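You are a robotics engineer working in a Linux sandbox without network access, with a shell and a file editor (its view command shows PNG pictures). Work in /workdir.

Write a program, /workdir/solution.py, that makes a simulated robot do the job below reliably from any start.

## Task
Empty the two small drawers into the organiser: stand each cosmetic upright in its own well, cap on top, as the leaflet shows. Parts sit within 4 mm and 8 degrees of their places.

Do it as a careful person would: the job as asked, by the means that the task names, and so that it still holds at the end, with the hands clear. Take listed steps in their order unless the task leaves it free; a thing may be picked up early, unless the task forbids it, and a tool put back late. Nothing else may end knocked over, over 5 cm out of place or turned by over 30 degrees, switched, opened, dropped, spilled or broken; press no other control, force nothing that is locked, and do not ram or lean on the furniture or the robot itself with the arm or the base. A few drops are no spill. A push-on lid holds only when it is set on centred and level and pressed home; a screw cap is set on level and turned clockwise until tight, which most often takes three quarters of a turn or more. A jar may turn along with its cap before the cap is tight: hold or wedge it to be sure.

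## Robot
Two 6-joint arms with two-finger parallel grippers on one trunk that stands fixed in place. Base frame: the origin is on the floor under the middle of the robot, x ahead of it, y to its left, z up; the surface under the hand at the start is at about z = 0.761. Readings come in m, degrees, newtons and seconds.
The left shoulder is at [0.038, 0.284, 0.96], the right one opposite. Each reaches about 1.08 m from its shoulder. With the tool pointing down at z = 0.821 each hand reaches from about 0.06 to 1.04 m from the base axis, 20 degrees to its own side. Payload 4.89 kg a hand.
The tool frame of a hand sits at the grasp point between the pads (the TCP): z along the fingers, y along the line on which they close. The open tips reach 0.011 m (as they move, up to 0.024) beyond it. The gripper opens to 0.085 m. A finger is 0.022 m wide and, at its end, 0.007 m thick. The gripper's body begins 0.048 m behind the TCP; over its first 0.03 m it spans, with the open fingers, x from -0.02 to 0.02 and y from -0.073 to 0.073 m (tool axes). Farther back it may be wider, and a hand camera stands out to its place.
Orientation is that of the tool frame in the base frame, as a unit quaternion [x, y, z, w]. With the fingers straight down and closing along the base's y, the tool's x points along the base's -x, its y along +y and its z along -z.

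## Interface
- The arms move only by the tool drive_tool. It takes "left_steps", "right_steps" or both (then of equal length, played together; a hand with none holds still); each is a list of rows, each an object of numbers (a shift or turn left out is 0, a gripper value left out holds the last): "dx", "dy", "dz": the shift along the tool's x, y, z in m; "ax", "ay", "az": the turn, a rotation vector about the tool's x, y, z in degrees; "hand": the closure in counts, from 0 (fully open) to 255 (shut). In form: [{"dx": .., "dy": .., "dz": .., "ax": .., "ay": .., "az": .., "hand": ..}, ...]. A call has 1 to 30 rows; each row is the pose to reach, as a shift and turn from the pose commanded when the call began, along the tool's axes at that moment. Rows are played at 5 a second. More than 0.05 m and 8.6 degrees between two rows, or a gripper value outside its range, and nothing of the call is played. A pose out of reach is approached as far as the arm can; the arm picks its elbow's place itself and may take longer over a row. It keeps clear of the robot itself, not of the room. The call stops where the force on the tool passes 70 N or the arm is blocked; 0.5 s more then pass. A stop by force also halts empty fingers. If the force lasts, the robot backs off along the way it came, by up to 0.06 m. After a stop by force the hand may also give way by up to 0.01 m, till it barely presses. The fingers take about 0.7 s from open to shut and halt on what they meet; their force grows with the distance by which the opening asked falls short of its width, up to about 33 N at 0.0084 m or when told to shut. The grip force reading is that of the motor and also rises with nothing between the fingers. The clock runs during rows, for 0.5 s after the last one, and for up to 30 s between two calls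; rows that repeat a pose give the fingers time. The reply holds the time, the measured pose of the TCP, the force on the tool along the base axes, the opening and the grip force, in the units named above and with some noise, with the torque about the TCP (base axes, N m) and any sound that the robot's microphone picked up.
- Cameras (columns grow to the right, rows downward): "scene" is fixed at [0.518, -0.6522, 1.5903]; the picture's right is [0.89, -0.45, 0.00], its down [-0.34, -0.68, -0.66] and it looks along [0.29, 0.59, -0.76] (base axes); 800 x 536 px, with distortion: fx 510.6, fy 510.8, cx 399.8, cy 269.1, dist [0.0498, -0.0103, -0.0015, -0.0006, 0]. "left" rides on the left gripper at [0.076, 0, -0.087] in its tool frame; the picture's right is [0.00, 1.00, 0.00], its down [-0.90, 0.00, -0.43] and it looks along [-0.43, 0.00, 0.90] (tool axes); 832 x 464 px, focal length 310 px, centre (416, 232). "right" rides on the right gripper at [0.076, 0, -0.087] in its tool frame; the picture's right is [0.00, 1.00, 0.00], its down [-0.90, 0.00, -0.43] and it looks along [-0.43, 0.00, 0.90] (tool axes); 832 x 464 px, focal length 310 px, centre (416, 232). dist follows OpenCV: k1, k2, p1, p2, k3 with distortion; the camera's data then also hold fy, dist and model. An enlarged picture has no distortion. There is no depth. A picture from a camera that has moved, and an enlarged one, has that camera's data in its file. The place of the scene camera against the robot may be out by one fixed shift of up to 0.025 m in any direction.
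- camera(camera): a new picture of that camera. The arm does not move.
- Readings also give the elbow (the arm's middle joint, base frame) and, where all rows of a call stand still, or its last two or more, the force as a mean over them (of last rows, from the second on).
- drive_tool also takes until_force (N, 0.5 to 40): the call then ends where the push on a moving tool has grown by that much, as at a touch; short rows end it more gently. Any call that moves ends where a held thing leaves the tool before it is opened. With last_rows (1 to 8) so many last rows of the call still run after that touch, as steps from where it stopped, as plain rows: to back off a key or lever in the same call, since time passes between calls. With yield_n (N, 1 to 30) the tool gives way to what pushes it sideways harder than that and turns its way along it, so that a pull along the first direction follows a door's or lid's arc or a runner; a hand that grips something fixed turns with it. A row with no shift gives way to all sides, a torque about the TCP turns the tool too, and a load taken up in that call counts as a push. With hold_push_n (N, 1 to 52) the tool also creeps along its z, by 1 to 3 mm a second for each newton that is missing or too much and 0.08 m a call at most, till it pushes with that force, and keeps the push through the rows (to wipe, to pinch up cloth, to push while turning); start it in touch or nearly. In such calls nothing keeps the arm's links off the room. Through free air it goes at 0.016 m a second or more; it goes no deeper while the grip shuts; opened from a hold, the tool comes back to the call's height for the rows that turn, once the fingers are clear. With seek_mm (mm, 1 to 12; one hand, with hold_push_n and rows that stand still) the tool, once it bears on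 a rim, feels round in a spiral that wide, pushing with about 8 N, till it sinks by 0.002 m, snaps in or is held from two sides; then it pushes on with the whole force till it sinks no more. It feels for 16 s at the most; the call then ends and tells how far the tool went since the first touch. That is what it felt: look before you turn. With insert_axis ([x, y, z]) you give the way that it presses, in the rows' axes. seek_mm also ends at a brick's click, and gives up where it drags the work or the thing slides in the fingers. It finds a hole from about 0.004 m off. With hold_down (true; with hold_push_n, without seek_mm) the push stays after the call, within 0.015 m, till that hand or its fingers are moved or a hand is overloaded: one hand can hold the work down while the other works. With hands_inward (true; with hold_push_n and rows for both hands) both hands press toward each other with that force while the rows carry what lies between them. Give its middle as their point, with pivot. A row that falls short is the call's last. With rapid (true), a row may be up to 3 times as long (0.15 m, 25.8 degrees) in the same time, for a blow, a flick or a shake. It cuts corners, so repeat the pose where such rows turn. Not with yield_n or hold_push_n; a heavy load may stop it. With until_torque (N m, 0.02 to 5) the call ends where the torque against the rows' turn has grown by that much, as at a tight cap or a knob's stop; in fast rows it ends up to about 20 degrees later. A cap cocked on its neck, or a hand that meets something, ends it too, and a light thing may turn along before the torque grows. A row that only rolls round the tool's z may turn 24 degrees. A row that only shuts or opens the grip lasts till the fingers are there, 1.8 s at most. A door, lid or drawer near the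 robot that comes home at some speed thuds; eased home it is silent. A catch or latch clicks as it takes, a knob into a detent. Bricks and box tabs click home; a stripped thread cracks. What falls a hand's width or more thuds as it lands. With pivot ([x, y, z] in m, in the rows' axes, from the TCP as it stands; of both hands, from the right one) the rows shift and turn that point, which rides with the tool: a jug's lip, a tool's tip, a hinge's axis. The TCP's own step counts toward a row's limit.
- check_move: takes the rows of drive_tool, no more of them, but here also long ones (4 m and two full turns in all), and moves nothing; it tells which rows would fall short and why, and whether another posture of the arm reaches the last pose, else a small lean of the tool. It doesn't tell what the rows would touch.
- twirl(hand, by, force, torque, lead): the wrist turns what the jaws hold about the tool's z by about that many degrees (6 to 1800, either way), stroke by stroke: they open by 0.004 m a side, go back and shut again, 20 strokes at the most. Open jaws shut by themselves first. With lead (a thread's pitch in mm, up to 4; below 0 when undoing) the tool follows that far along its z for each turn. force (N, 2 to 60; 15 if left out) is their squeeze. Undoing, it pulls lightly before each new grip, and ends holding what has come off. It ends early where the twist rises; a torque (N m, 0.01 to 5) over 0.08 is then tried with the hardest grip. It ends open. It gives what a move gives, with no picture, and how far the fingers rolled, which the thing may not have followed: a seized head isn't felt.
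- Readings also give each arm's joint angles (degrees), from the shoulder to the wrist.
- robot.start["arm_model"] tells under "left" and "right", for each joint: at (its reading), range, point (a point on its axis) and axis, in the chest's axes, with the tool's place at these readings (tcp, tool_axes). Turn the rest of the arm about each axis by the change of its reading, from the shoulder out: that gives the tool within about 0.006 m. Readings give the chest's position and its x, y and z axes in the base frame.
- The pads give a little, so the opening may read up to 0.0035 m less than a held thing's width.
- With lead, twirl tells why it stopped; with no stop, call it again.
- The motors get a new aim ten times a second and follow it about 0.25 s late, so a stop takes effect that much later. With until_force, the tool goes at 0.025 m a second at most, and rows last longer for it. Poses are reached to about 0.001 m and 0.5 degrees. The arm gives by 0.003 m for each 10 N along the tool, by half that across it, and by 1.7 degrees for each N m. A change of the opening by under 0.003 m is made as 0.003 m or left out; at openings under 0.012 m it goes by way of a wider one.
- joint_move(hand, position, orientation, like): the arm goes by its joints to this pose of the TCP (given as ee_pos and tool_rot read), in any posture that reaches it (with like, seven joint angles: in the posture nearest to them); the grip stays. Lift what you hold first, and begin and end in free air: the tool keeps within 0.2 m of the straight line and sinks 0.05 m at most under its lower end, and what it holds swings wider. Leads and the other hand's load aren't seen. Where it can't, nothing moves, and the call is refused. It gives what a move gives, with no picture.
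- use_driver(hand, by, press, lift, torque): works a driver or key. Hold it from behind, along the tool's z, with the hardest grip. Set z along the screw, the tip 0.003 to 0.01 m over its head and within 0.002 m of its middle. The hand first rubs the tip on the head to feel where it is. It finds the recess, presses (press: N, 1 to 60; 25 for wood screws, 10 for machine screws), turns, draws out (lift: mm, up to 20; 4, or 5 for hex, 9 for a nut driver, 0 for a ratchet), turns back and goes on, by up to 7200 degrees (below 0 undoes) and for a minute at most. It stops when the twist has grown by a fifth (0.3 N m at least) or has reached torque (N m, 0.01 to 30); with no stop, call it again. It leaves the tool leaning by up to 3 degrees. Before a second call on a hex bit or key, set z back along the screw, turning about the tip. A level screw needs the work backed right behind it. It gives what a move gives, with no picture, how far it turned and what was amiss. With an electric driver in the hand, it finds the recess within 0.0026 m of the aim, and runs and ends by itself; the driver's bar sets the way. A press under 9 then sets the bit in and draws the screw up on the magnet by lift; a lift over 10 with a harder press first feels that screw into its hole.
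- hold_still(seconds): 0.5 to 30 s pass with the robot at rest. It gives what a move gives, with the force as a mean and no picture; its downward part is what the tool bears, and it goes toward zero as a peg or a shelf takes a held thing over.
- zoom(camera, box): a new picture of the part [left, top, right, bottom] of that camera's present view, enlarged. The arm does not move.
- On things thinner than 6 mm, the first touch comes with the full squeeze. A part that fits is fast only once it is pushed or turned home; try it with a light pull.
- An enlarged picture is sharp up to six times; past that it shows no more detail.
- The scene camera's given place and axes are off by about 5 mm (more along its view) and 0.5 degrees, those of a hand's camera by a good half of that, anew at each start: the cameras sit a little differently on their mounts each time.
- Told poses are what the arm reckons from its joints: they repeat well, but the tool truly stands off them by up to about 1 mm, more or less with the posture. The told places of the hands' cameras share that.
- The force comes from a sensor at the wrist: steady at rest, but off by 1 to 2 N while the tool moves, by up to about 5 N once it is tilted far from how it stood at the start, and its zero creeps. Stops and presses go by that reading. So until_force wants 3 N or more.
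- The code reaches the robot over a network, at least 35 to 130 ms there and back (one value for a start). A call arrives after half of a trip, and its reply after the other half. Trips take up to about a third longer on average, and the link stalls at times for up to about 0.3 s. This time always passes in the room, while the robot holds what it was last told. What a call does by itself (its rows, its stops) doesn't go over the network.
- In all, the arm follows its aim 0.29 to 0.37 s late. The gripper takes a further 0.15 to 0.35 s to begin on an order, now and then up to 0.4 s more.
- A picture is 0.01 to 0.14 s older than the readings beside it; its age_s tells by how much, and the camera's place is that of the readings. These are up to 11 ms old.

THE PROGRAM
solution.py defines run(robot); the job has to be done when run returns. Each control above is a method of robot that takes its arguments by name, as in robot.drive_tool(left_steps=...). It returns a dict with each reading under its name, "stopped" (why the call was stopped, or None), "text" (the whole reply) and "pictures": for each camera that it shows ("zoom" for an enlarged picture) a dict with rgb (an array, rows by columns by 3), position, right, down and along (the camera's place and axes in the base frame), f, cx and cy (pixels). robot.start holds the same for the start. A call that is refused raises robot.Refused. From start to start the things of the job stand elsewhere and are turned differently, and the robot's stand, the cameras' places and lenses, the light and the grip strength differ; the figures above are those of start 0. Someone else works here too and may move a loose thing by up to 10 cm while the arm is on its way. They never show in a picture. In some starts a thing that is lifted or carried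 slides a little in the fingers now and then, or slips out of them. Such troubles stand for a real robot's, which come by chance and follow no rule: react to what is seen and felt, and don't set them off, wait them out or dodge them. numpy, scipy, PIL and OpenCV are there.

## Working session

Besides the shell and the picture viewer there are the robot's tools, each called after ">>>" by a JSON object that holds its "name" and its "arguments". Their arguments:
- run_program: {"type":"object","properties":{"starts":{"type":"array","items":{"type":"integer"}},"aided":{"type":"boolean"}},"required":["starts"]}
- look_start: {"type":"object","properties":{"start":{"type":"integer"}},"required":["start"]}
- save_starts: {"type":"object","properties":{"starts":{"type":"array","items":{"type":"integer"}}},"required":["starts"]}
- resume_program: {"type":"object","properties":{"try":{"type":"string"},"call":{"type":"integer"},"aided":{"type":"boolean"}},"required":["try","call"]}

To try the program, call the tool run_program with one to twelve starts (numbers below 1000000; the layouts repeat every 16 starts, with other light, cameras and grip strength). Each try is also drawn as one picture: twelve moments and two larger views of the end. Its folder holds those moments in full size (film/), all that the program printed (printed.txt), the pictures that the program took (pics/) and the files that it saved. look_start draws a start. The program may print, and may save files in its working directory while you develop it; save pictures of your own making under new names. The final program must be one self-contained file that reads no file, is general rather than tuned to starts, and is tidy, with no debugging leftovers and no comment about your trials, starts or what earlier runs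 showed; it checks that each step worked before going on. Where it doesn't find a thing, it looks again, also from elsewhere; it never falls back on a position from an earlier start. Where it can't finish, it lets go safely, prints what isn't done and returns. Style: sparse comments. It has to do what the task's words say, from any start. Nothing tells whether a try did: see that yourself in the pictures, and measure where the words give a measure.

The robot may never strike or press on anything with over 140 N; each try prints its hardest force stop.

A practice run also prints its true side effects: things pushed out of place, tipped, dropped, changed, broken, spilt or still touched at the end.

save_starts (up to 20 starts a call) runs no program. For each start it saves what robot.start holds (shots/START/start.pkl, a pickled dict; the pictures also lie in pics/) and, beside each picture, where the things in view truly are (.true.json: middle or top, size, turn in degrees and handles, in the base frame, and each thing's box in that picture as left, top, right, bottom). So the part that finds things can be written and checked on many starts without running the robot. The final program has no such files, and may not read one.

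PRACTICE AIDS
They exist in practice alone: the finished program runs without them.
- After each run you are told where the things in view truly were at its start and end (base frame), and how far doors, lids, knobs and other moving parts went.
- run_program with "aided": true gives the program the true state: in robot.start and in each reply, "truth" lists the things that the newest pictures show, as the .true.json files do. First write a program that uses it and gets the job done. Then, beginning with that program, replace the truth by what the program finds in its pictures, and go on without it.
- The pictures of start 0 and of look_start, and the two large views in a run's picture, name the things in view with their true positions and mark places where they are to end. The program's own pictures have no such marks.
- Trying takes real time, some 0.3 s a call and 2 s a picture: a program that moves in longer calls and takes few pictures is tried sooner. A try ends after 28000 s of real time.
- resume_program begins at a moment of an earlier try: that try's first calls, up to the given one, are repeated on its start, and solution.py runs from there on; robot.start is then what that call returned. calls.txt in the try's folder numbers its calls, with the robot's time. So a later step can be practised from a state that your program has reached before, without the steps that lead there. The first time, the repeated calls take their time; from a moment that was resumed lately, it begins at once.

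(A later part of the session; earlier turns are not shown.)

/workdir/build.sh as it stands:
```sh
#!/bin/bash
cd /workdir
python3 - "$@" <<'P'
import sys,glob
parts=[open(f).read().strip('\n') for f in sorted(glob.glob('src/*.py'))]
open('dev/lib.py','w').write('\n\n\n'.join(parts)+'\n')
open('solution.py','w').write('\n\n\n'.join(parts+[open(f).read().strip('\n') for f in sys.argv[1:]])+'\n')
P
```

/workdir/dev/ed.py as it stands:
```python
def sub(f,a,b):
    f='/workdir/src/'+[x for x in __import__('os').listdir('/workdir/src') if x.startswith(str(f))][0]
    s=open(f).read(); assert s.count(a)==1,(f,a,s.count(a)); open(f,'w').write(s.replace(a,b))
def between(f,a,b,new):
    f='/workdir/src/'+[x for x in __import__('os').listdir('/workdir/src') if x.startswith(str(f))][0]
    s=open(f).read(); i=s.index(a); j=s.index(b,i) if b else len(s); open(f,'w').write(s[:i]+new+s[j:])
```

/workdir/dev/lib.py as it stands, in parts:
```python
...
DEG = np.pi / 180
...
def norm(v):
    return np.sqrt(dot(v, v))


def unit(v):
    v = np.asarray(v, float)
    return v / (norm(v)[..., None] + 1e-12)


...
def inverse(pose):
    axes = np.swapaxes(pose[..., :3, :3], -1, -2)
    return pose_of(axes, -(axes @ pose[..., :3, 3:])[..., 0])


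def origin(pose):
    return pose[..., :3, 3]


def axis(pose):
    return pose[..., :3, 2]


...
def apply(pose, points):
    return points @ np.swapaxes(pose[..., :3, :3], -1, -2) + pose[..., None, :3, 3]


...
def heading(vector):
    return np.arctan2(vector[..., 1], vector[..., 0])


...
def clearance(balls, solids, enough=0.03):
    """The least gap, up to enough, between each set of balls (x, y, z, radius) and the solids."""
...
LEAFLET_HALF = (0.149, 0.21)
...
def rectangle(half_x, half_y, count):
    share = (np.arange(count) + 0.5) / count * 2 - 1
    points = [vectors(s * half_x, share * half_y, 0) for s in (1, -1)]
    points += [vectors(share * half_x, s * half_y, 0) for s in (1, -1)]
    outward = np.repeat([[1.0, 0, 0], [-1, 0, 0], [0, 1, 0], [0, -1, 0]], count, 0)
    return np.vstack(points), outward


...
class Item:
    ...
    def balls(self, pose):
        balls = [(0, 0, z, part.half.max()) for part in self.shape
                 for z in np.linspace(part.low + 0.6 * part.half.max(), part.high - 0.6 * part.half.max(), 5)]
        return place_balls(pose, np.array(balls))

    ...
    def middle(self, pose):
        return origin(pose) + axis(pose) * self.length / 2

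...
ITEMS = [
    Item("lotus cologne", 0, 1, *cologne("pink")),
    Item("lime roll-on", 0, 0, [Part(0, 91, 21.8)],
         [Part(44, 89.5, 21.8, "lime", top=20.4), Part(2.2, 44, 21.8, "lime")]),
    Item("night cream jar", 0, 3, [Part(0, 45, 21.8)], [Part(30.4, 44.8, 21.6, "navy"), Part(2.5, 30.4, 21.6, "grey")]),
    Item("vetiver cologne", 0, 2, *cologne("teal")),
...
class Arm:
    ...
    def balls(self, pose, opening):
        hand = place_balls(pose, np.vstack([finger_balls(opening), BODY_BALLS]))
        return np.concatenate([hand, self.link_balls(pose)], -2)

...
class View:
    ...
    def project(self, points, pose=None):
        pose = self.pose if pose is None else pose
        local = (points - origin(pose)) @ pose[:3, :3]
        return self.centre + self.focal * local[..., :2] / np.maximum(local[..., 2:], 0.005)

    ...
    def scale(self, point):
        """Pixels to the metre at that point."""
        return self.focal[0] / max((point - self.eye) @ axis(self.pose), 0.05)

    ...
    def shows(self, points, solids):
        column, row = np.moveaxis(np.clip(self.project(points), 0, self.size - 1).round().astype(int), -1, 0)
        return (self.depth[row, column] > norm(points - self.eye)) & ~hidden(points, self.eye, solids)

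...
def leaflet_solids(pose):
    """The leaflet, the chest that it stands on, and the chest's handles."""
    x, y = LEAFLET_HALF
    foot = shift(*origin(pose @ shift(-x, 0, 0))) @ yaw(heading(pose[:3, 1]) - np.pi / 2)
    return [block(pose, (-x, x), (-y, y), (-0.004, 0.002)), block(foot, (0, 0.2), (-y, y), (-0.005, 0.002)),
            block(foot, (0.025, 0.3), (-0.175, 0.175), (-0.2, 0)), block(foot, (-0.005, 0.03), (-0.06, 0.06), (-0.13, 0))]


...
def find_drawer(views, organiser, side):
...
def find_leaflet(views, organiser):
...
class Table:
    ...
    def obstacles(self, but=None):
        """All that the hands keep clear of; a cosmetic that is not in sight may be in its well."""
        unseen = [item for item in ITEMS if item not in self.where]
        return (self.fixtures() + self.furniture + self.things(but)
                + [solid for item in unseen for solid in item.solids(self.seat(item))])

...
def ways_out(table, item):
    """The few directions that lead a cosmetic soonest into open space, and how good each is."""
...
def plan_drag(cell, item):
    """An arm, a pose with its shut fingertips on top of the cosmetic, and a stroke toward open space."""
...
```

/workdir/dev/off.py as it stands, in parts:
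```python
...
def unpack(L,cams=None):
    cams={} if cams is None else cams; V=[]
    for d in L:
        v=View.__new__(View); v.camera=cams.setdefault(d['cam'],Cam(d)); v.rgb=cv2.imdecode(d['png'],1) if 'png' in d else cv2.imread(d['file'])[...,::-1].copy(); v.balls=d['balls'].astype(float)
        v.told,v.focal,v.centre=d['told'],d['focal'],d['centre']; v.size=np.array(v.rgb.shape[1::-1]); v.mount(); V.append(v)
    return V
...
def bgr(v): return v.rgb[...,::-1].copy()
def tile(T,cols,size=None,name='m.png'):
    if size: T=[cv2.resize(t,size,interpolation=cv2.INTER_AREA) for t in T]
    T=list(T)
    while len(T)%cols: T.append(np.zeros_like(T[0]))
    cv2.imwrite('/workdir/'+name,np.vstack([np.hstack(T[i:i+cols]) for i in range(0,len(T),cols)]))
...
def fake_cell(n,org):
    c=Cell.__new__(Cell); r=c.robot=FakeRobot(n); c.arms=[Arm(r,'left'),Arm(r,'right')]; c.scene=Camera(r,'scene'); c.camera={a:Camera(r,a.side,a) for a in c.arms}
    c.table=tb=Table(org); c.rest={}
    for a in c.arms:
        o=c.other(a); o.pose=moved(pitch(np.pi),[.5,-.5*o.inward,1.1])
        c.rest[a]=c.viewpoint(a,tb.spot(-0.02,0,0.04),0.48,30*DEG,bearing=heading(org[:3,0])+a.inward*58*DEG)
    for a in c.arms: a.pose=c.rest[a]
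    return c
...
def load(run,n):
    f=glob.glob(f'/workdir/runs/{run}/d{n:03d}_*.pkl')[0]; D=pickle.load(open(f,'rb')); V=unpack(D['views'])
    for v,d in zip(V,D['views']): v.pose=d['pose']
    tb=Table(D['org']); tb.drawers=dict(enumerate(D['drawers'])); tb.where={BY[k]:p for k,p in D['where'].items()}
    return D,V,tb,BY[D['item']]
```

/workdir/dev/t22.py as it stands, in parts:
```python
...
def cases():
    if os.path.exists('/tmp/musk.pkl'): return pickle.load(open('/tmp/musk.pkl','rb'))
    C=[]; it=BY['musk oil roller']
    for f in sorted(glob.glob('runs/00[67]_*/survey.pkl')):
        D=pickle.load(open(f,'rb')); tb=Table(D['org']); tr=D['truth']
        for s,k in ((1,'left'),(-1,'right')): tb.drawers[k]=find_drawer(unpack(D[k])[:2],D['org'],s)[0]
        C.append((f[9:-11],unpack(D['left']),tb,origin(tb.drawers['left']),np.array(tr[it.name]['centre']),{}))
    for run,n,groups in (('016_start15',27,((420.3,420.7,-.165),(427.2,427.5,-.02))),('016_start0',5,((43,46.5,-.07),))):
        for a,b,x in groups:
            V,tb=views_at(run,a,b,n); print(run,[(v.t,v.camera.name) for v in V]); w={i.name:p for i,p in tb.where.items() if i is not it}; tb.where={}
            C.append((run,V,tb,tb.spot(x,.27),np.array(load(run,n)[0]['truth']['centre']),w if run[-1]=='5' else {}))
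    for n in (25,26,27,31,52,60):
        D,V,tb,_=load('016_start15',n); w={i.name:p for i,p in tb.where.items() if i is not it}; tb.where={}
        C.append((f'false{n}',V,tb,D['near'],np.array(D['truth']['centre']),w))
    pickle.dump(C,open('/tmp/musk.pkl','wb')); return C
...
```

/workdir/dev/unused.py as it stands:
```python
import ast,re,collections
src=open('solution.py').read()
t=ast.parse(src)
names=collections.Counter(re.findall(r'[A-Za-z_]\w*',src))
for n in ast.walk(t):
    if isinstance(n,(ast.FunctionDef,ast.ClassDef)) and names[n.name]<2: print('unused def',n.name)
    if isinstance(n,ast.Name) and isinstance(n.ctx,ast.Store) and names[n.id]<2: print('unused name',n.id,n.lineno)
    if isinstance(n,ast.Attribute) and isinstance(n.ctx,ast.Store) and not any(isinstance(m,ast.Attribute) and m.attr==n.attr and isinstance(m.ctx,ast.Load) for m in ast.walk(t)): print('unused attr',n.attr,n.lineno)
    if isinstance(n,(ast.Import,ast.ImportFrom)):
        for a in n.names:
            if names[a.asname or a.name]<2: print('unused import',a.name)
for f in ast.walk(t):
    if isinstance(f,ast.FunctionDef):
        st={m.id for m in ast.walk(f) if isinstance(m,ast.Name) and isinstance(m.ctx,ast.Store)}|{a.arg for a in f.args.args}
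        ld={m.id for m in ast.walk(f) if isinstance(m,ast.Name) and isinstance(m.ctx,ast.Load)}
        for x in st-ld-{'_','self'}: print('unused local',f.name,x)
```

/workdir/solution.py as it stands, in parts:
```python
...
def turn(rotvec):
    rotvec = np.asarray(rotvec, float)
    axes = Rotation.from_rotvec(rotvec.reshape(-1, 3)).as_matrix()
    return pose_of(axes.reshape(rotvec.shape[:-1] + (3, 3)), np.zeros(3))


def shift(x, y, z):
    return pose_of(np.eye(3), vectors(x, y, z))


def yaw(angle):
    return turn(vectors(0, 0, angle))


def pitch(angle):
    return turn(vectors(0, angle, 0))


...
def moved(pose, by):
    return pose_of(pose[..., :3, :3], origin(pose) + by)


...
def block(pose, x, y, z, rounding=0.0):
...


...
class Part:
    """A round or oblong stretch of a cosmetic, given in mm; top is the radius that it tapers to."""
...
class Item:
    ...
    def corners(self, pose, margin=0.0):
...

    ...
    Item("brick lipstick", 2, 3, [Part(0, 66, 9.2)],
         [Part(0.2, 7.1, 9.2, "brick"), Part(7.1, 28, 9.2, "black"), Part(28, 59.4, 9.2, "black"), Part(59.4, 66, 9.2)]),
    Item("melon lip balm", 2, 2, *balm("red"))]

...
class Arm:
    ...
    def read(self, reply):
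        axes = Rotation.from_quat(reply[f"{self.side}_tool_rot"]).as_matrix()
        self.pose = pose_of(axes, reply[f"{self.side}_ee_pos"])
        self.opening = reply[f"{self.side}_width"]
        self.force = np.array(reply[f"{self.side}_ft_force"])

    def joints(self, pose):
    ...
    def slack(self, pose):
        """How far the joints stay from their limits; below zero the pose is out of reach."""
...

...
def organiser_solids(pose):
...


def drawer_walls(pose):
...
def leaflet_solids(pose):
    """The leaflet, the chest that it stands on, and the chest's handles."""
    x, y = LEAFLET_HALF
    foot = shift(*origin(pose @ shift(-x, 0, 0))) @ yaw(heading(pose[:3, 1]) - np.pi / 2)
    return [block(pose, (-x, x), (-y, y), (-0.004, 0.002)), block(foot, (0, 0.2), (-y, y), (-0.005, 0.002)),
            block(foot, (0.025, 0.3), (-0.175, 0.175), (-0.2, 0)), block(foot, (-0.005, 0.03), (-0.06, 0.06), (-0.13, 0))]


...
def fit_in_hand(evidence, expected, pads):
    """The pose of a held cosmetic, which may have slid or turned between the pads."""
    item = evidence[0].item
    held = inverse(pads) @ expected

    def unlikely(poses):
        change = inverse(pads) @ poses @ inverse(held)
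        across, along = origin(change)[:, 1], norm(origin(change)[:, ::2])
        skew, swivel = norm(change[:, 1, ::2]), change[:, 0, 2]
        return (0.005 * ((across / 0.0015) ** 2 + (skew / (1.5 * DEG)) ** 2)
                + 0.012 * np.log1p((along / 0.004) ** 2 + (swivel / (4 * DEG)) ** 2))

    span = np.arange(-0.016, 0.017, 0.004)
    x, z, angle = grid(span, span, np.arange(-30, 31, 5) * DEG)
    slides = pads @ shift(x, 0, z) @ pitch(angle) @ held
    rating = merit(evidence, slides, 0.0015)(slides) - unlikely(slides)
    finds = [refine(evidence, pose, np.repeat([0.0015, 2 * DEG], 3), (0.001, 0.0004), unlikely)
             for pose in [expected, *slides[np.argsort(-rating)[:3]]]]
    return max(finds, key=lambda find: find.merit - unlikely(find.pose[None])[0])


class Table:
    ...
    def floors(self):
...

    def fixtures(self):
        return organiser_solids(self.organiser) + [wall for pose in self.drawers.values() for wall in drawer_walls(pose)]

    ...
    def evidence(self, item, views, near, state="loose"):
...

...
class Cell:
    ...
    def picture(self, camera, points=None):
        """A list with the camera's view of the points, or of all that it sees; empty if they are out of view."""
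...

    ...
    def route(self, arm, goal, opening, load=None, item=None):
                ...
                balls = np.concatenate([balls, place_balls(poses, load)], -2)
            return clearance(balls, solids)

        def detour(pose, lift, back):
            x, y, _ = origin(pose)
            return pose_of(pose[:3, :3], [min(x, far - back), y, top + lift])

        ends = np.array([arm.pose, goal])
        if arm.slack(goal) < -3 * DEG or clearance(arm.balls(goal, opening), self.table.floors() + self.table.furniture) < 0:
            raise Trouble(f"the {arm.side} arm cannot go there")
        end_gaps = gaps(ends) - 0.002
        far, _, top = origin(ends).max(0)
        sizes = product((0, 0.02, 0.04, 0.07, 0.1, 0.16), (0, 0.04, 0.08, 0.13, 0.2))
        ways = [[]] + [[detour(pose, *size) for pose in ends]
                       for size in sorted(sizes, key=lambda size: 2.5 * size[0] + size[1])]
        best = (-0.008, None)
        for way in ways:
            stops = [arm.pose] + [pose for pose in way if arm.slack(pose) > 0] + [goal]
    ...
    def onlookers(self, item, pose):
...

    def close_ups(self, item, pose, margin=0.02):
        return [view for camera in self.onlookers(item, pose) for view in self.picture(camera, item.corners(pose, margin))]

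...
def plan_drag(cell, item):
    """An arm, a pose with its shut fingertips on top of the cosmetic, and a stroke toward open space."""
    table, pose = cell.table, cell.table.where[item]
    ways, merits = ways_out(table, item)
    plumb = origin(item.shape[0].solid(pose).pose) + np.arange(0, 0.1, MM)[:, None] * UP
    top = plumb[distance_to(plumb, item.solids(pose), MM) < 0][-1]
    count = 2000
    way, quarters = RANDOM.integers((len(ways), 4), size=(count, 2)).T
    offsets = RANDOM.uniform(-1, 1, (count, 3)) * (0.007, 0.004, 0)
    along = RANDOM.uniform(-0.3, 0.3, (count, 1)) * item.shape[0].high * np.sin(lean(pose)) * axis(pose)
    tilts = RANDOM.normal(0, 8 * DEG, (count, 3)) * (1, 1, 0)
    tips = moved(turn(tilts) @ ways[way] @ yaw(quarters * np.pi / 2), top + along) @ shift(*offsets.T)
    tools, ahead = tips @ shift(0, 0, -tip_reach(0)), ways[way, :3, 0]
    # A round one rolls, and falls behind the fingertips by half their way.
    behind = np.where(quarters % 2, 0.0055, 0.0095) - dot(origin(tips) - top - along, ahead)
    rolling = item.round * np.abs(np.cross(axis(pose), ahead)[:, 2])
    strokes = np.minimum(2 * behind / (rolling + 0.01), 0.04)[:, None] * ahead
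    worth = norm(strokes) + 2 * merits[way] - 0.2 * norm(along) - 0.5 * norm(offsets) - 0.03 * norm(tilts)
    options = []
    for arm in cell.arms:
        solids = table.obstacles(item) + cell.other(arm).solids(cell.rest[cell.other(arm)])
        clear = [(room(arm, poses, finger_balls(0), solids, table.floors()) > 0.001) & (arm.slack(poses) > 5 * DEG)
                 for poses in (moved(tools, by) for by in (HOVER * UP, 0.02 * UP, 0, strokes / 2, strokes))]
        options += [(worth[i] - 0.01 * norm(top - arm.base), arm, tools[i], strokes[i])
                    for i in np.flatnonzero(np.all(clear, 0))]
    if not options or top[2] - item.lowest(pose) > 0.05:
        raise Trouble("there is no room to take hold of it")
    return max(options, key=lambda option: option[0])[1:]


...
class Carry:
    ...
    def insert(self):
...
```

```bash
cd /workdir && sed -e 's/    except Trouble as e: kind+=.X./    except Trouble as e: kind+="X"; pickle.dump((i,dict((o.name,p) for o,p in tb.where.items())),open(f"\/tmp\/x{k}.pkl","wb"))/' dev/t19.py > dev/t29.py && python3 dev/t29.py 17 32 | grep -n '^X'; ls /tmp/x*.pkl
cat > dev/t30.py <<'E'
from off import *
n=17
D=pickle.load(open(glob.glob(f'runs/00[67]_start{n}/survey.pkl')[0],'rb')); org=D['org']; tr=D['truth']; c=fake_cell(n,org); tb=c.table
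for a in c.arms: tb.drawers[a]=find_drawer(unpack(D[a.side])[:2],org,-a.inward)[0]
tb.furniture=leaflet_solids(find_leaflet(unpack(D['leaf']),org)[0])
for a in c.arms: print(origin(inverse(org)@tb.drawers[a]), heading((inverse(org)@tb.drawers[a])[:3,0])/DEG)
for f in sorted(glob.glob('/tmp/x*.pkl')):
    i,w=pickle.load(open(f,'rb')); it=ITEMS[i]; tb.where={o:w[o.name] for o in ITEMS}
    P=inverse(org)@tb.where[it]
    print(f,it.name,it.middle(P).round(3),axis(P).round(2),P[:3,0].round(2))
    ways,m=ways_out(tb,it); print((heading(ways[:,:3,0])/DEG).round(),m.round(4))
    print('gap0',clearance(it.balls(tb.where[it]),tb.obstacles(it)))
    print([(o.name[:5],(o.middle(inverse(org)@p)*1e3).round()) for o,p in tb.where.items() if o is not it and norm(o.middle(p)-it.middle(tb.where[it]))<.08])
    try: print(plan_drag(c,it))
    except Trouble as e: print(e)
E
python3 dev/t30.py
```

```text
4:X musk o [-161.  325.] stuck 5.3s
17:X lotus  [-98. -41.] stuck 1.9s
26:X night  [ 39. 360.] stuck 1.8s
31:X musk o [-82. -58.] stuck 4.4s
/tmp/x16.pkl
/tmp/x25.pkl
/tmp/x3.pkl
/tmp/x30.pkl
[-0.07  0.27  0.01] 0.04211421714352916
[-0.07 -0.27  0.01] 0.0402814355109156
/tmp/x16.pkl lotus cologne [-0.1  -0.04  0.01] [ 0. -1.  0.] [ 0. -0. -1.]
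[-170.  180. -175. -165.  175.  155.  170.  160.] [0.03 0.03 0.03 0.03 0.03 0.03 0.03 0.03]
gap0 0.0001680378014008374
[]
there is no room to take hold of it
/tmp/x25.pkl night cream jar [0.04 0.36 0.03] [-0.01  1.    0.  ] [-0.  0. -1.]
[-130. -125. -135. -120. -140. -115. -110. -145.] [0.02 0.02 0.02 0.02 0.02 0.02 0.02 0.02]
gap0 -0.0006489871732527838
[]
there is no room to take hold of it
/tmp/x3.pkl musk oil roller [-0.16  0.33  0.02] [-1.    0.07  0.  ] [-0.  0. -1.]
[-40. -45. -35. -50. -30. -55. -25. -60.] [0.03 0.03 0.03 0.03 0.03 0.03 0.02 0.02]
gap0 0.00027712271764190194
[('blueb', array([-133.,  345.,   14.]))]
there is no room to take hold of it
/tmp/x30.pkl musk oil roller [-0.08 -0.06  0.01] [0.5  0.87 0.  ] [ 0.  0. -1.]
[ 180. -175. -170. -165.  175. -160.  170.  160.] [0.03 0.03 0.03 0.03 0.03 0.03 0.03 0.03]
gap0 -0.02180000000000001
[]
there is no room to take hold of it
```

```bash
cd /workdir && python3 - <<'E'
import sys; sys.path.insert(0,'dev')
from ed import *
sub(8,"""    tips = moved(turn(tilts) @ ways[way] @ yaw(quarters * np.pi / 2), top + along) @ shift(*offsets.T)
""","""    tips = moved(turn(tilts) @ ways[way] @ yaw(quarters * np.pi / 2) @ pitch(np.pi), top + along) @ shift(*offsets.T)
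""")
sub(2,"""         [Part(0.2, 7.1, 9.2, "brick"), Part(7.1, 28, 9.2, "black"), Part(28, 59.4, 9.2, "black"), Part(59.4, 66, 9.2)]),""",
"""         [Part(0.2, 7.1, 9.2, "brick"), Part(7.1, 28, 9.2, "black"), Part(28, 59.4, 9.2, "black"),
          Part(59.4, 66, 9.2)]),""")
sub(5,"""            block(foot, (0.025, 0.3), (-0.175, 0.175), (-0.2, 0)), block(foot, (-0.005, 0.03), (-0.06, 0.06), (-0.13, 0))]""",
"""            block(foot, (0.025, 0.3), (-0.175, 0.175), (-0.2, 0)),
            block(foot, (-0.005, 0.03), (-0.06, 0.06), (-0.13, 0))]""")
sub(6,"""        return organiser_solids(self.organiser) + [wall for pose in self.drawers.values() for wall in drawer_walls(pose)]""",
"""        walls = [wall for pose in self.drawers.values() for wall in drawer_walls(pose)]
        return organiser_solids(self.organiser) + walls""")
sub(6,'''between the pads."""
    item = evidence[0].item
''','''between the pads."""
''')
sub(7,"""        if arm.slack(goal) < -3 * DEG or clearance(arm.balls(goal, opening), self.table.floors() + self.table.furniture) < 0:
""","""        fixed = self.table.floors() + self.table.furniture
        if arm.slack(goal) < -3 * DEG or clearance(arm.balls(goal, opening), fixed) < 0:
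""")
sub(7,"""        return [view for camera in self.onlookers(item, pose) for view in self.picture(camera, item.corners(pose, margin))]""",
"""        frame = item.corners(pose, margin)
        return [view for camera in self.onlookers(item, pose) for view in self.picture(camera, frame)]""")
sub(3,"""        self.force = np.array(reply[f"{self.side}_ft_force"])
""","")
E
./build.sh; python3 dev/unused.py; awk 'length>120{print FILENAME": "FNR": "length}' solution.py; python3 dev/t30.py; time python3 dev/t19.py 17 40 2>&1 | grep -v '^S'
```

```text
unused def run
[-0.07  0.27  0.01] 0.04211421714352916
[-0.07 -0.27  0.01] 0.0402814355109156
/tmp/x16.pkl lotus cologne [-0.1  -0.04  0.01] [ 0. -1.  0.] [ 0. -0. -1.]
[-170.  180. -175. -165.  175.  155.  170.  160.] [0.03 0.03 0.03 0.03 0.03 0.03 0.03 0.03]
gap0 0.0001680378014008374
[]
(<lib.Arm object at 0x7f51f1a9d450>, array([[-1.  , -0.  ,  0.01,  0.82],
       [ 0.  ,  1.  ,  0.  , -0.11],
       [-0.01,  0.  , -1.  ,  0.82],
       [ 0.  ,  0.  ,  0.  ,  1.  ]]), array([-0.04,  0.  ,  0.  ]))
/tmp/x25.pkl night cream jar [0.04 0.36 0.03] [-0.01  1.    0.  ] [-0.  0. -1.]
[-130. -125. -135. -120. -140. -115. -110. -145.] [0.02 0.02 0.02 0.02 0.02 0.02 0.02 0.02]
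gap0 -0.0006489871732527838
[]
(<lib.Arm object at 0x7f51d7c5f770>, array([[ 0.64,  0.77,  0.03,  0.93],
       [ 0.77, -0.64,  0.03,  0.29],
       [ 0.04, -0.  , -1.  ,  0.85],
       [ 0.  ,  0.  ,  0.  ,  1.  ]]), array([-0.03, -0.03,  0.  ]))
/tmp/x3.pkl musk oil roller [-0.16  0.33  0.02] [-1.    0.07  0.  ] [-0.  0. -1.]
[-40. -45. -35. -50. -30. -55. -25. -60.] [0.03 0.03 0.03 0.03 0.03 0.03 0.02 0.02]
gap0 0.00027712271764190194
[('blueb', array([-133.,  345.,   14.]))]
(<lib.Arm object at 0x7f51d7c5f770>, array([[-0.77,  0.64, -0.02,  0.72],
       [ 0.64,  0.77,  0.01,  0.24],
       [ 0.02, -0.01, -1.  ,  0.83],
       [ 0.  ,  0.  ,  0.  ,  1.  ]]), array([ 0.03, -0.03,  0.  ]))
/tmp/x30.pkl musk oil roller [-0.08 -0.06  0.01] [0.5  0.87 0.  ] [ 0.  0. -1.]
[ 180. -175. -170. -165.  175. -160.  170.  160.] [0.03 0.03 0.03 0.03 0.03 0.03 0.03 0.03]
gap0 -0.02180000000000001
[]
(<lib.Arm object at 0x7f51f1a9d450>, array([[-0.98, -0.17,  0.08,  0.83],
       [-0.18,  0.98, -0.09, -0.15],
       [-0.07, -0.1 , -0.99,  0.82],
       [ 0.  ,  0.  ,  0.  ,  1.  ]]), array([-0.01, -0.  ,  0.  ]))
E bluebe [-132.  381.] stuck l c3.19 b90 h38 e7 w76 sl66,51 r-84,-3 S 5.4s
dE musk o [-161.  325.] stuck 40 l c2.07 b90 h33 e7 w66 sl64,52 r-84,-3 S 9.3s
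E night  [  0. 369.] stuck l c1.64 b90 h22 e13 w45 sl48,53 r95,-3 S 1.7s
E brick  [ -52. -161.] stuck r c3.15 b90 h33 e7 w66 sl46,59 r-93,-15 S 4.1s
E brick  [-91. -75.] stuck r c3.20 b90 h33 e7 w66 sl53,59 r4,-15 S 6.3s
E bluebe [-117.  381.] stuck l c3.07 b90 h38 e7 w76 sl64,51 r-85,-3 S 5.3s
dS lotus  [-98. -41.] stuck 40 r c0.85 b55 h38 e0 w32 sl35,42 r87,7 W 1.8s
E musk o [-90. 163.] stuck l c3.03 b90 h33 e7 w66 sl51,51 r112,-3 S 4.8s
dE night  [ 39. 360.] stuck 40 l c1.62 b90 h22 e13 w45 sl52,39 r8,87 S 3.3s
E musk o [-188.  256.] stuck l c3.25 b90 h33 e7 w66 sl67,52 r16,-3 S 6.8s
ddS musk o [-82. -58.] stuck 15 33 r c0.51 b95 h18 e8 w22 sl58,61 r-58,48 S 10.5s
E bluebe [-189.  275.] stuck l c3.07 b90 h38 e7 w76 sl67,51 r14,-3 S 7.5s
real	1m43.658s
user	1m43.597s
sys	0m0.196s
```

```bash
cd /workdir && cat dev/h_collect.py | head -60; sed -n 1,60p dev/off.py
```

```text
import pickle, time
np.set_printoptions(precision=2,suppress=True,linewidth=170)
def pack(v):
    return dict(cam=v.camera.name,err=v.camera.mount_error,white=v.camera.white,png=cv2.imencode('.png',v.rgb)[1],told=v.told,focal=v.focal,centre=v.centre,balls=v.balls.astype(np.float32))
class Spy:
    def __init__(s,r): s.r=r; s.start=r.start; s.Refused=r.Refused; s.truth={}; s.note(r.start)
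    def note(s,rep):
        for t in rep.get('truth',[]): s.truth[t['name']+(str(t['centre'][1]>-.12) if 'drawer' in t['name'] else '')]=t
    def __getattr__(s,n):
        def f(**k):
            rep=getattr(s.r,n)(**k); s.note(rep); return rep
        return f
def run(robot):
    t0=time.time(); robot=Spy(robot)
    c=Cell(robot); c.find_organiser()
    print(origin(c.organiser)*1e3,heading(c.organiser[:3,0])/DEG)
    print(len(c.matches))
    out={'org':c.organiser,'cal':[pack(v) for v,_ in c.matches]}
    out['leaf']=[pack(v) for v in c.picture(c.scene,c.region((0.15,0.4),(-.3,.35),(0,.45)))]
    for arm in c.arms:
        s=-arm.inward; reg=c.region((-0.23,0.15),(s*0.12,s*0.42),(0,0.04)); V=[]
        for tilt,roll,b in ((0,0,0),(10,0,-s*50)):
            c.travel(arm,c.viewpoint(arm,c.spot(-0.02,s*0.27),0.42,tilt*DEG,roll*DEG,b*DEG)); V+=c.picture(c.camera[arm],reg)
        c.travel(arm,c.rest[arm]); out[arm.side]=[pack(v) for v in V]
        out['leaf']+=[pack(v) for v in c.picture(c.camera[arm],c.region((0.15,0.4),(-.3,.35),(0,.45)))]
    for arm in c.arms:
        s=-arm.inward; out[arm.side]+=[pack(v) for v in c.picture(c.scene,c.region((-0.23,0.15),(s*0.12,s*0.42),(0,0.04)))]
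    out['read']=[pack(v) for v in c.picture(c.scene,c.region((0.2,0.24),(-.1,.1),(.15,.21)))]
    out['truth']=robot.truth; print(round(time.time()-t0))
    pickle.dump(out,open('survey.pkl','wb'))
import sys,pickle,json,time,glob; sys.path.insert(0,'/workdir/dev')
from lib import *
import lib
np.set_printoptions(precision=2,suppress=True,linewidth=170)
class Cam:
    def __init__(s,d): s.name=d['cam']; s.mount_error=d['err']; s.white=np.float32(d['white']); s.arm=None if s.name=='scene' else s.name; s.mount_doubt=np.repeat([0.003, 0.3 * DEG] if s.arm else [0.015, 0.5 * DEG], 3)
def unpack(L,cams=None):
    cams={} if cams is None else cams; V=[]
    for d in L:
        v=View.__new__(View); v.camera=cams.setdefault(d['cam'],Cam(d)); v.rgb=cv2.imdecode(d['png'],1) if 'png' in d else cv2.imread(d['file'])[...,::-1].copy(); v.balls=d['balls'].astype(float)
        v.told,v.focal,v.centre=d['told'],d['focal'],d['centre']; v.size=np.array(v.rgb.shape[1::-1]); v.mount(); V.append(v)
    return V
def dots(im,px,col,r=1):
    for u in px.reshape(-1,2):
        if np.abs(u).max()<5000: cv2.circle(im,(int(u[0]*16),int(u[1]*16)),int(16*r),col,-1,cv2.LINE_AA,4)
def bgr(v): return v.rgb[...,::-1].copy()
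def tile(T,cols,size=None,name='m.png'):
    if size: T=[cv2.resize(t,size,interpolation=cv2.INTER_AREA) for t in T]
    T=list(T)
    while len(T)%cols: T.append(np.zeros_like(T[0]))
    cv2.imwrite('/workdir/'+name,np.vstack([np.hstack(T[i:i+cols]) for i in range(0,len(T),cols)]))
def wire(im,v,solid,col=(0,255,0),k=1):
    c=np.array(list(product((-1,1),repeat=3)),float); P=(v.project(apply(solid.pose,c*solid.half))+.5)*k-.5
    for i in range(8):
        for j in range(i):
            if np.abs(c[i]-c[j]).sum()==2 and np.abs(P[[i,j]]).max()<9000: cv2.line(im,tuple((P[i]*16).astype(int).tolist()),tuple((P[j]*16).astype(int).tolist()),col,1,cv2.LINE_AA,4)
def big(v,k): return cv2.resize(bgr(v),None,fx=k,fy=k,interpolation=cv2.INTER_CUBIC)
def true_pose(item,t):
    if t['tilt']>60: R=yaw((t['yaw']+90)*DEG)@pitch(t['tilt']*DEG)
    else: R=yaw((t['yaw']+90)*DEG)
    return moved(R,np.array(t['centre'])-axis(R)*item.length/2)
def draw_item(im,v,item,pose,k=1,col=(0,255,0),off=(0,0)):
    eyes=apply(inverse(pose[None]),v.eye[None]); op=[p.solid(np.eye(4),.3*MM,p.taper) for p in item.looks if p.colour!='glass']
    for p in item.looks:
        P=edge_marks(p,eyes)[0]; P=P[~hidden(P,eyes,op)]
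        dots(im,(v.project(apply(pose,P))+.5-off)*k-.5,col,1)
def crop_item(v,item,pose,n=300,draw=True):
    c=v.project(item.middle(pose)); h=max(.06*v.scale(item.middle(pose)),10); k=n/2/h; o=c-h
    im=cv2.warpAffine(bgr(v),np.array([[k,0,(.5-o[0])*k-.5],[0,k,(.5-o[1])*k-.5]]),(n,n),flags=cv2.INTER_CUBIC)
    if draw: draw_item(im,v,item,pose,k,off=o)
    return im
class FakeRobot:
    def __init__(s,n): s.start=pickle.load(open(f'/workdir/shots/{n%16}/start.pkl','rb'))
def fake_cell(n,org):
    c=Cell.__new__(Cell); r=c.robot=FakeRobot(n); c.arms=[Arm(r,'left'),Arm(r,'right')]; c.scene=Camera(r,'scene'); c.camera={a:Camera(r,a.side,a) for a in c.arms}
    c.table=tb=Table(org); c.rest={}
    for a in c.arms:
        o=c.other(a); o.pose=moved(pitch(np.pi),[.5,-.5*o.inward,1.1])
        c.rest[a]=c.viewpoint(a,tb.spot(-0.02,0,0.04),0.48,30*DEG,bearing=heading(org[:3,0])+a.inward*58*DEG)
    for a in c.arms: a.pose=c.rest[a]
    return c
def describe(m):
    g=m.grip; tip=origin(g@shift(0,0,tip_reach(m.width))); a=m.arm
    return f"{a.side[0]} c{m.cost:.2f} b{np.arccos(-g[2,2])/DEG:.0f}{'f' if g[1,1]<-.5 else ''} h{tip[2]*1e3:.0f} e{tip[0]*1e3:.0f} w{m.width*1e3:.0f} sl{a.slack(m.start@g)/DEG:.0f},{a.slack(m.end@g)/DEG:.0f} r{a.joints(m.start@g)[5]/DEG:.0f},{a.joints(m.end@g)[5]/DEG:.0f} {'W' if m.to_well else 'S'}"
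BY={i.name:i for i in ITEMS}
def load(run,n):
    f=glob.glob(f'/workdir/runs/{run}/d{n:03d}_*.pkl')[0]; D=pickle.load(open(f,'rb')); V=unpack(D['views'])
    for v,d in zip(V,D['views']): v.pose=d['pose']
    tb=Table(D['org']); tb.drawers=dict(enumerate(D['drawers'])); tb.where={BY[k]:p for k,p in D['where'].items()}
    return D,V,tb,BY[D['item']]
```

```bash
cd /workdir && cat > dev/t31.py <<'E'
from off import *
T=[]
for f in sorted(glob.glob('runs/00[67]_*/survey.pkl')):
    D=pickle.load(open(f,'rb')); org=D['org']; cams={}
    V=unpack(D['leaf'],cams); L,s=find_leaflet(V,org)
    v=V[0] if V[0].camera.name=='scene' else V[-1]
    # rectify
    best=max(V,key=lambda v: v.scale(origin(L))*abs(unit(v.eye-origin(L))@axis(L))*v.shows(apply(L,rectangle(.1,.15,5)[0]),[]).mean())
    x,y=LEAFLET_HALF; W,H=520,368
    src=best.project(apply(L,np.array([[x,y,0],[x,-y,0],[-x,-y,0],[-x,y,0]])))
    M=cv2.getPerspectiveTransform(np.float32(src),np.float32([[0,0],[W,0],[W,H],[0,H]]))
    im=cv2.warpPerspective(bgr(best),M,(W,H),flags=cv2.INTER_CUBIC); cv2.putText(im,f.split('start')[1][:2].strip('/'),(480,25),0,.7,(0,0,255),2); T.append(im)
tile(T[:8],3,name='m.png'); tile(T[8:],3,name='m2.png')
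E
python3 dev/t31.py
```

```text
(no output)
```

View /workdir/m.png

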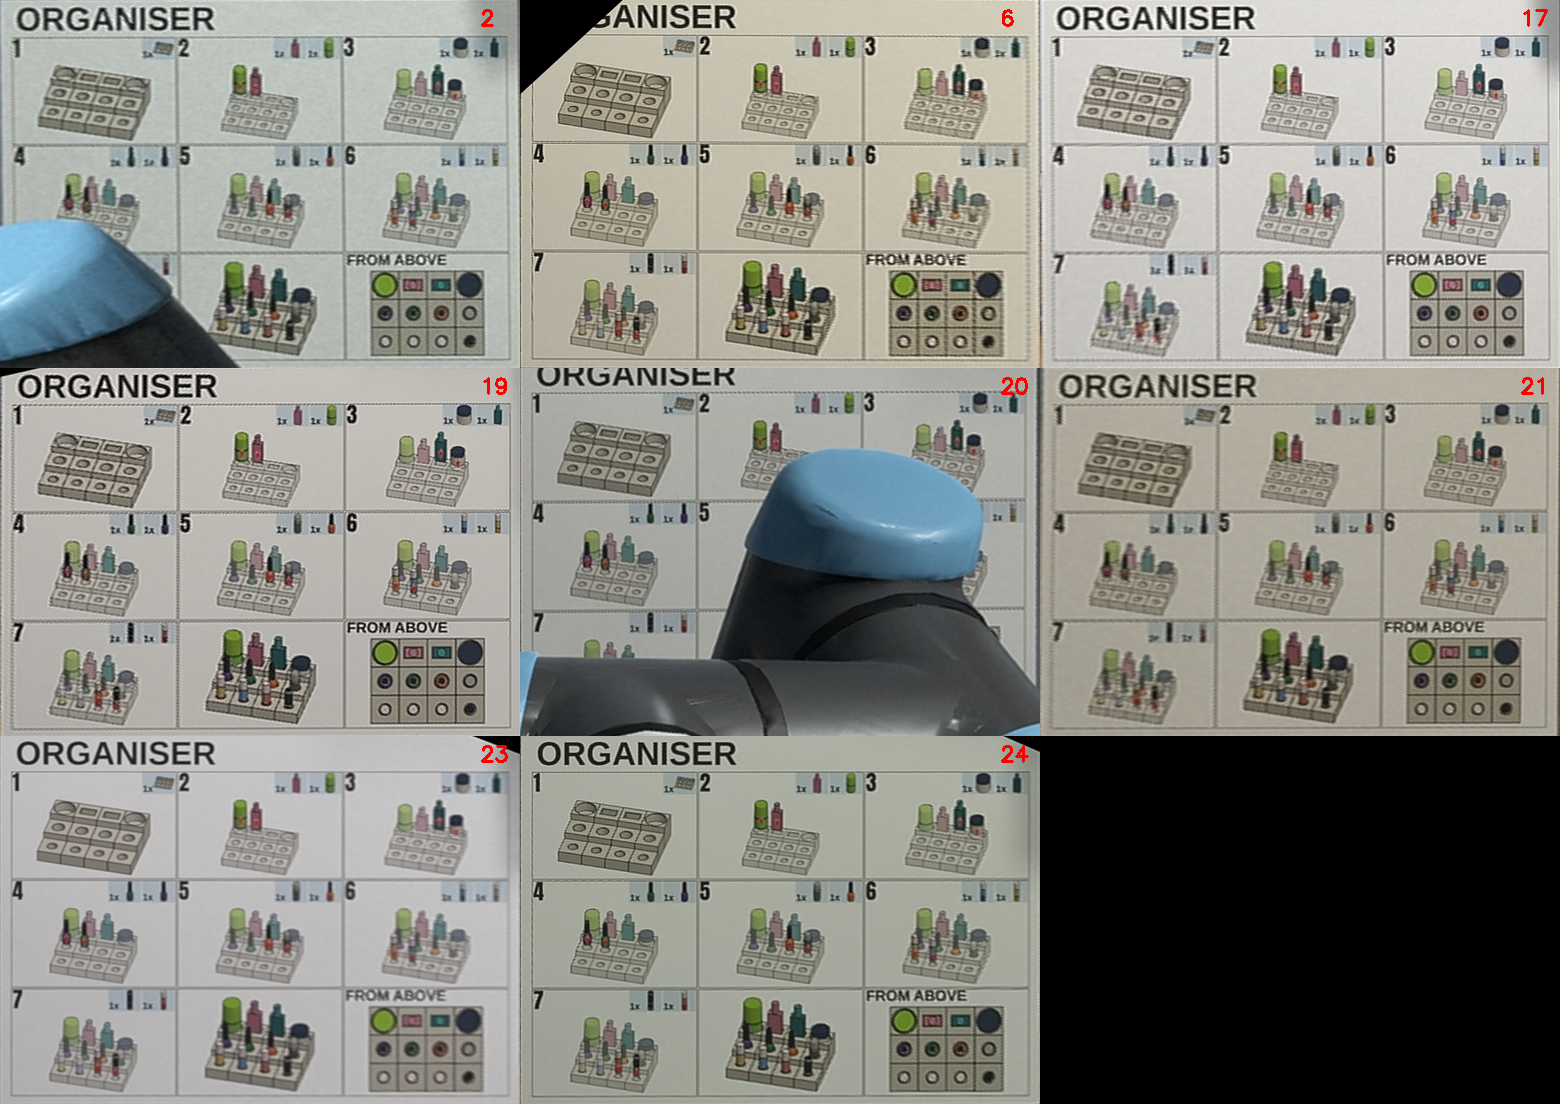

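View /workdir/m2.png

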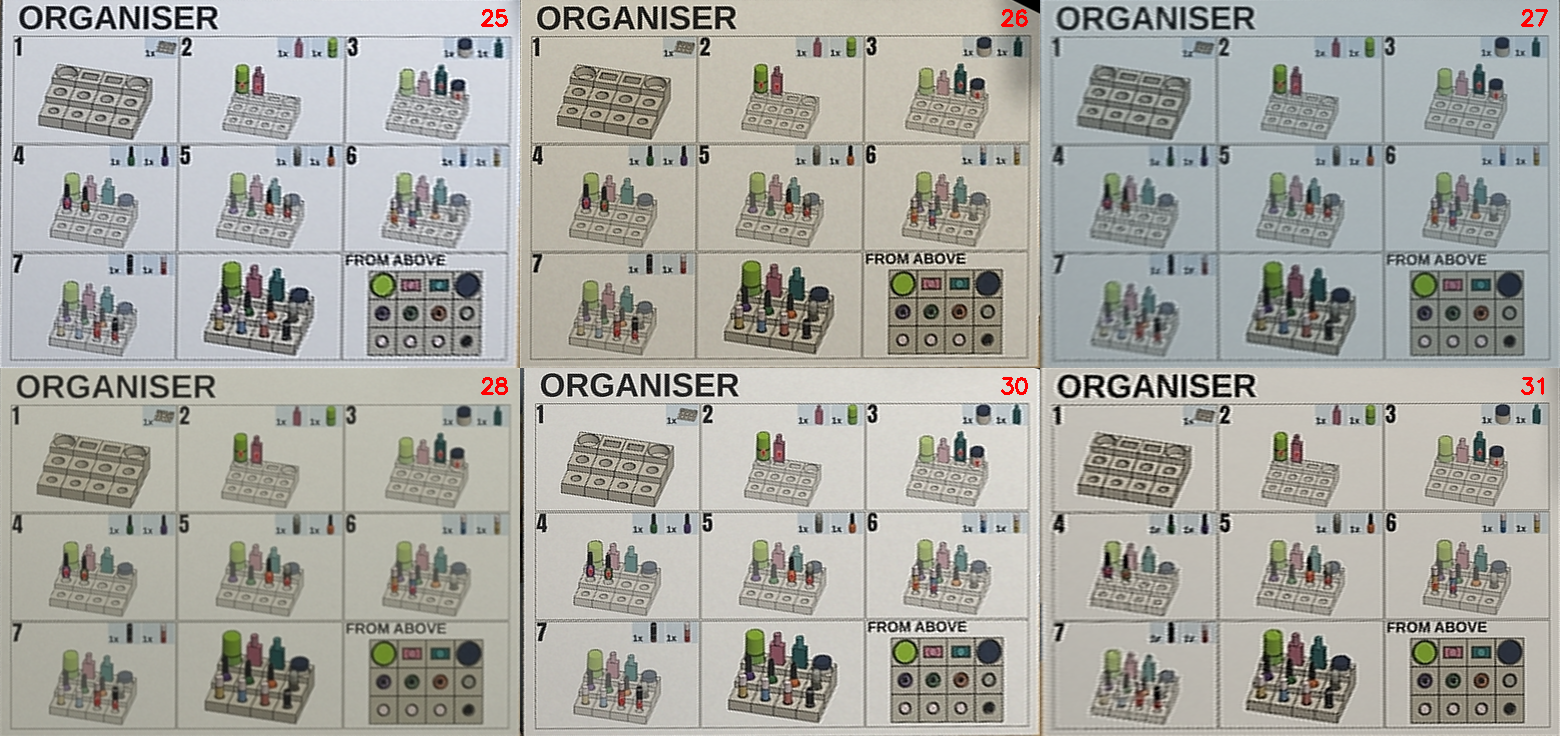

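```bash
cd /workdir && ./build.sh && grep -c -i 'truth\|pickle\|open(' solution.py; python3 -c "import solution; print('ok')"; rm -rf src_v2; cp -r src src_v2; df -h . | tail -1
```

```text
0
ok
/dev/vda        252G  3.1G   79G   4% /
```

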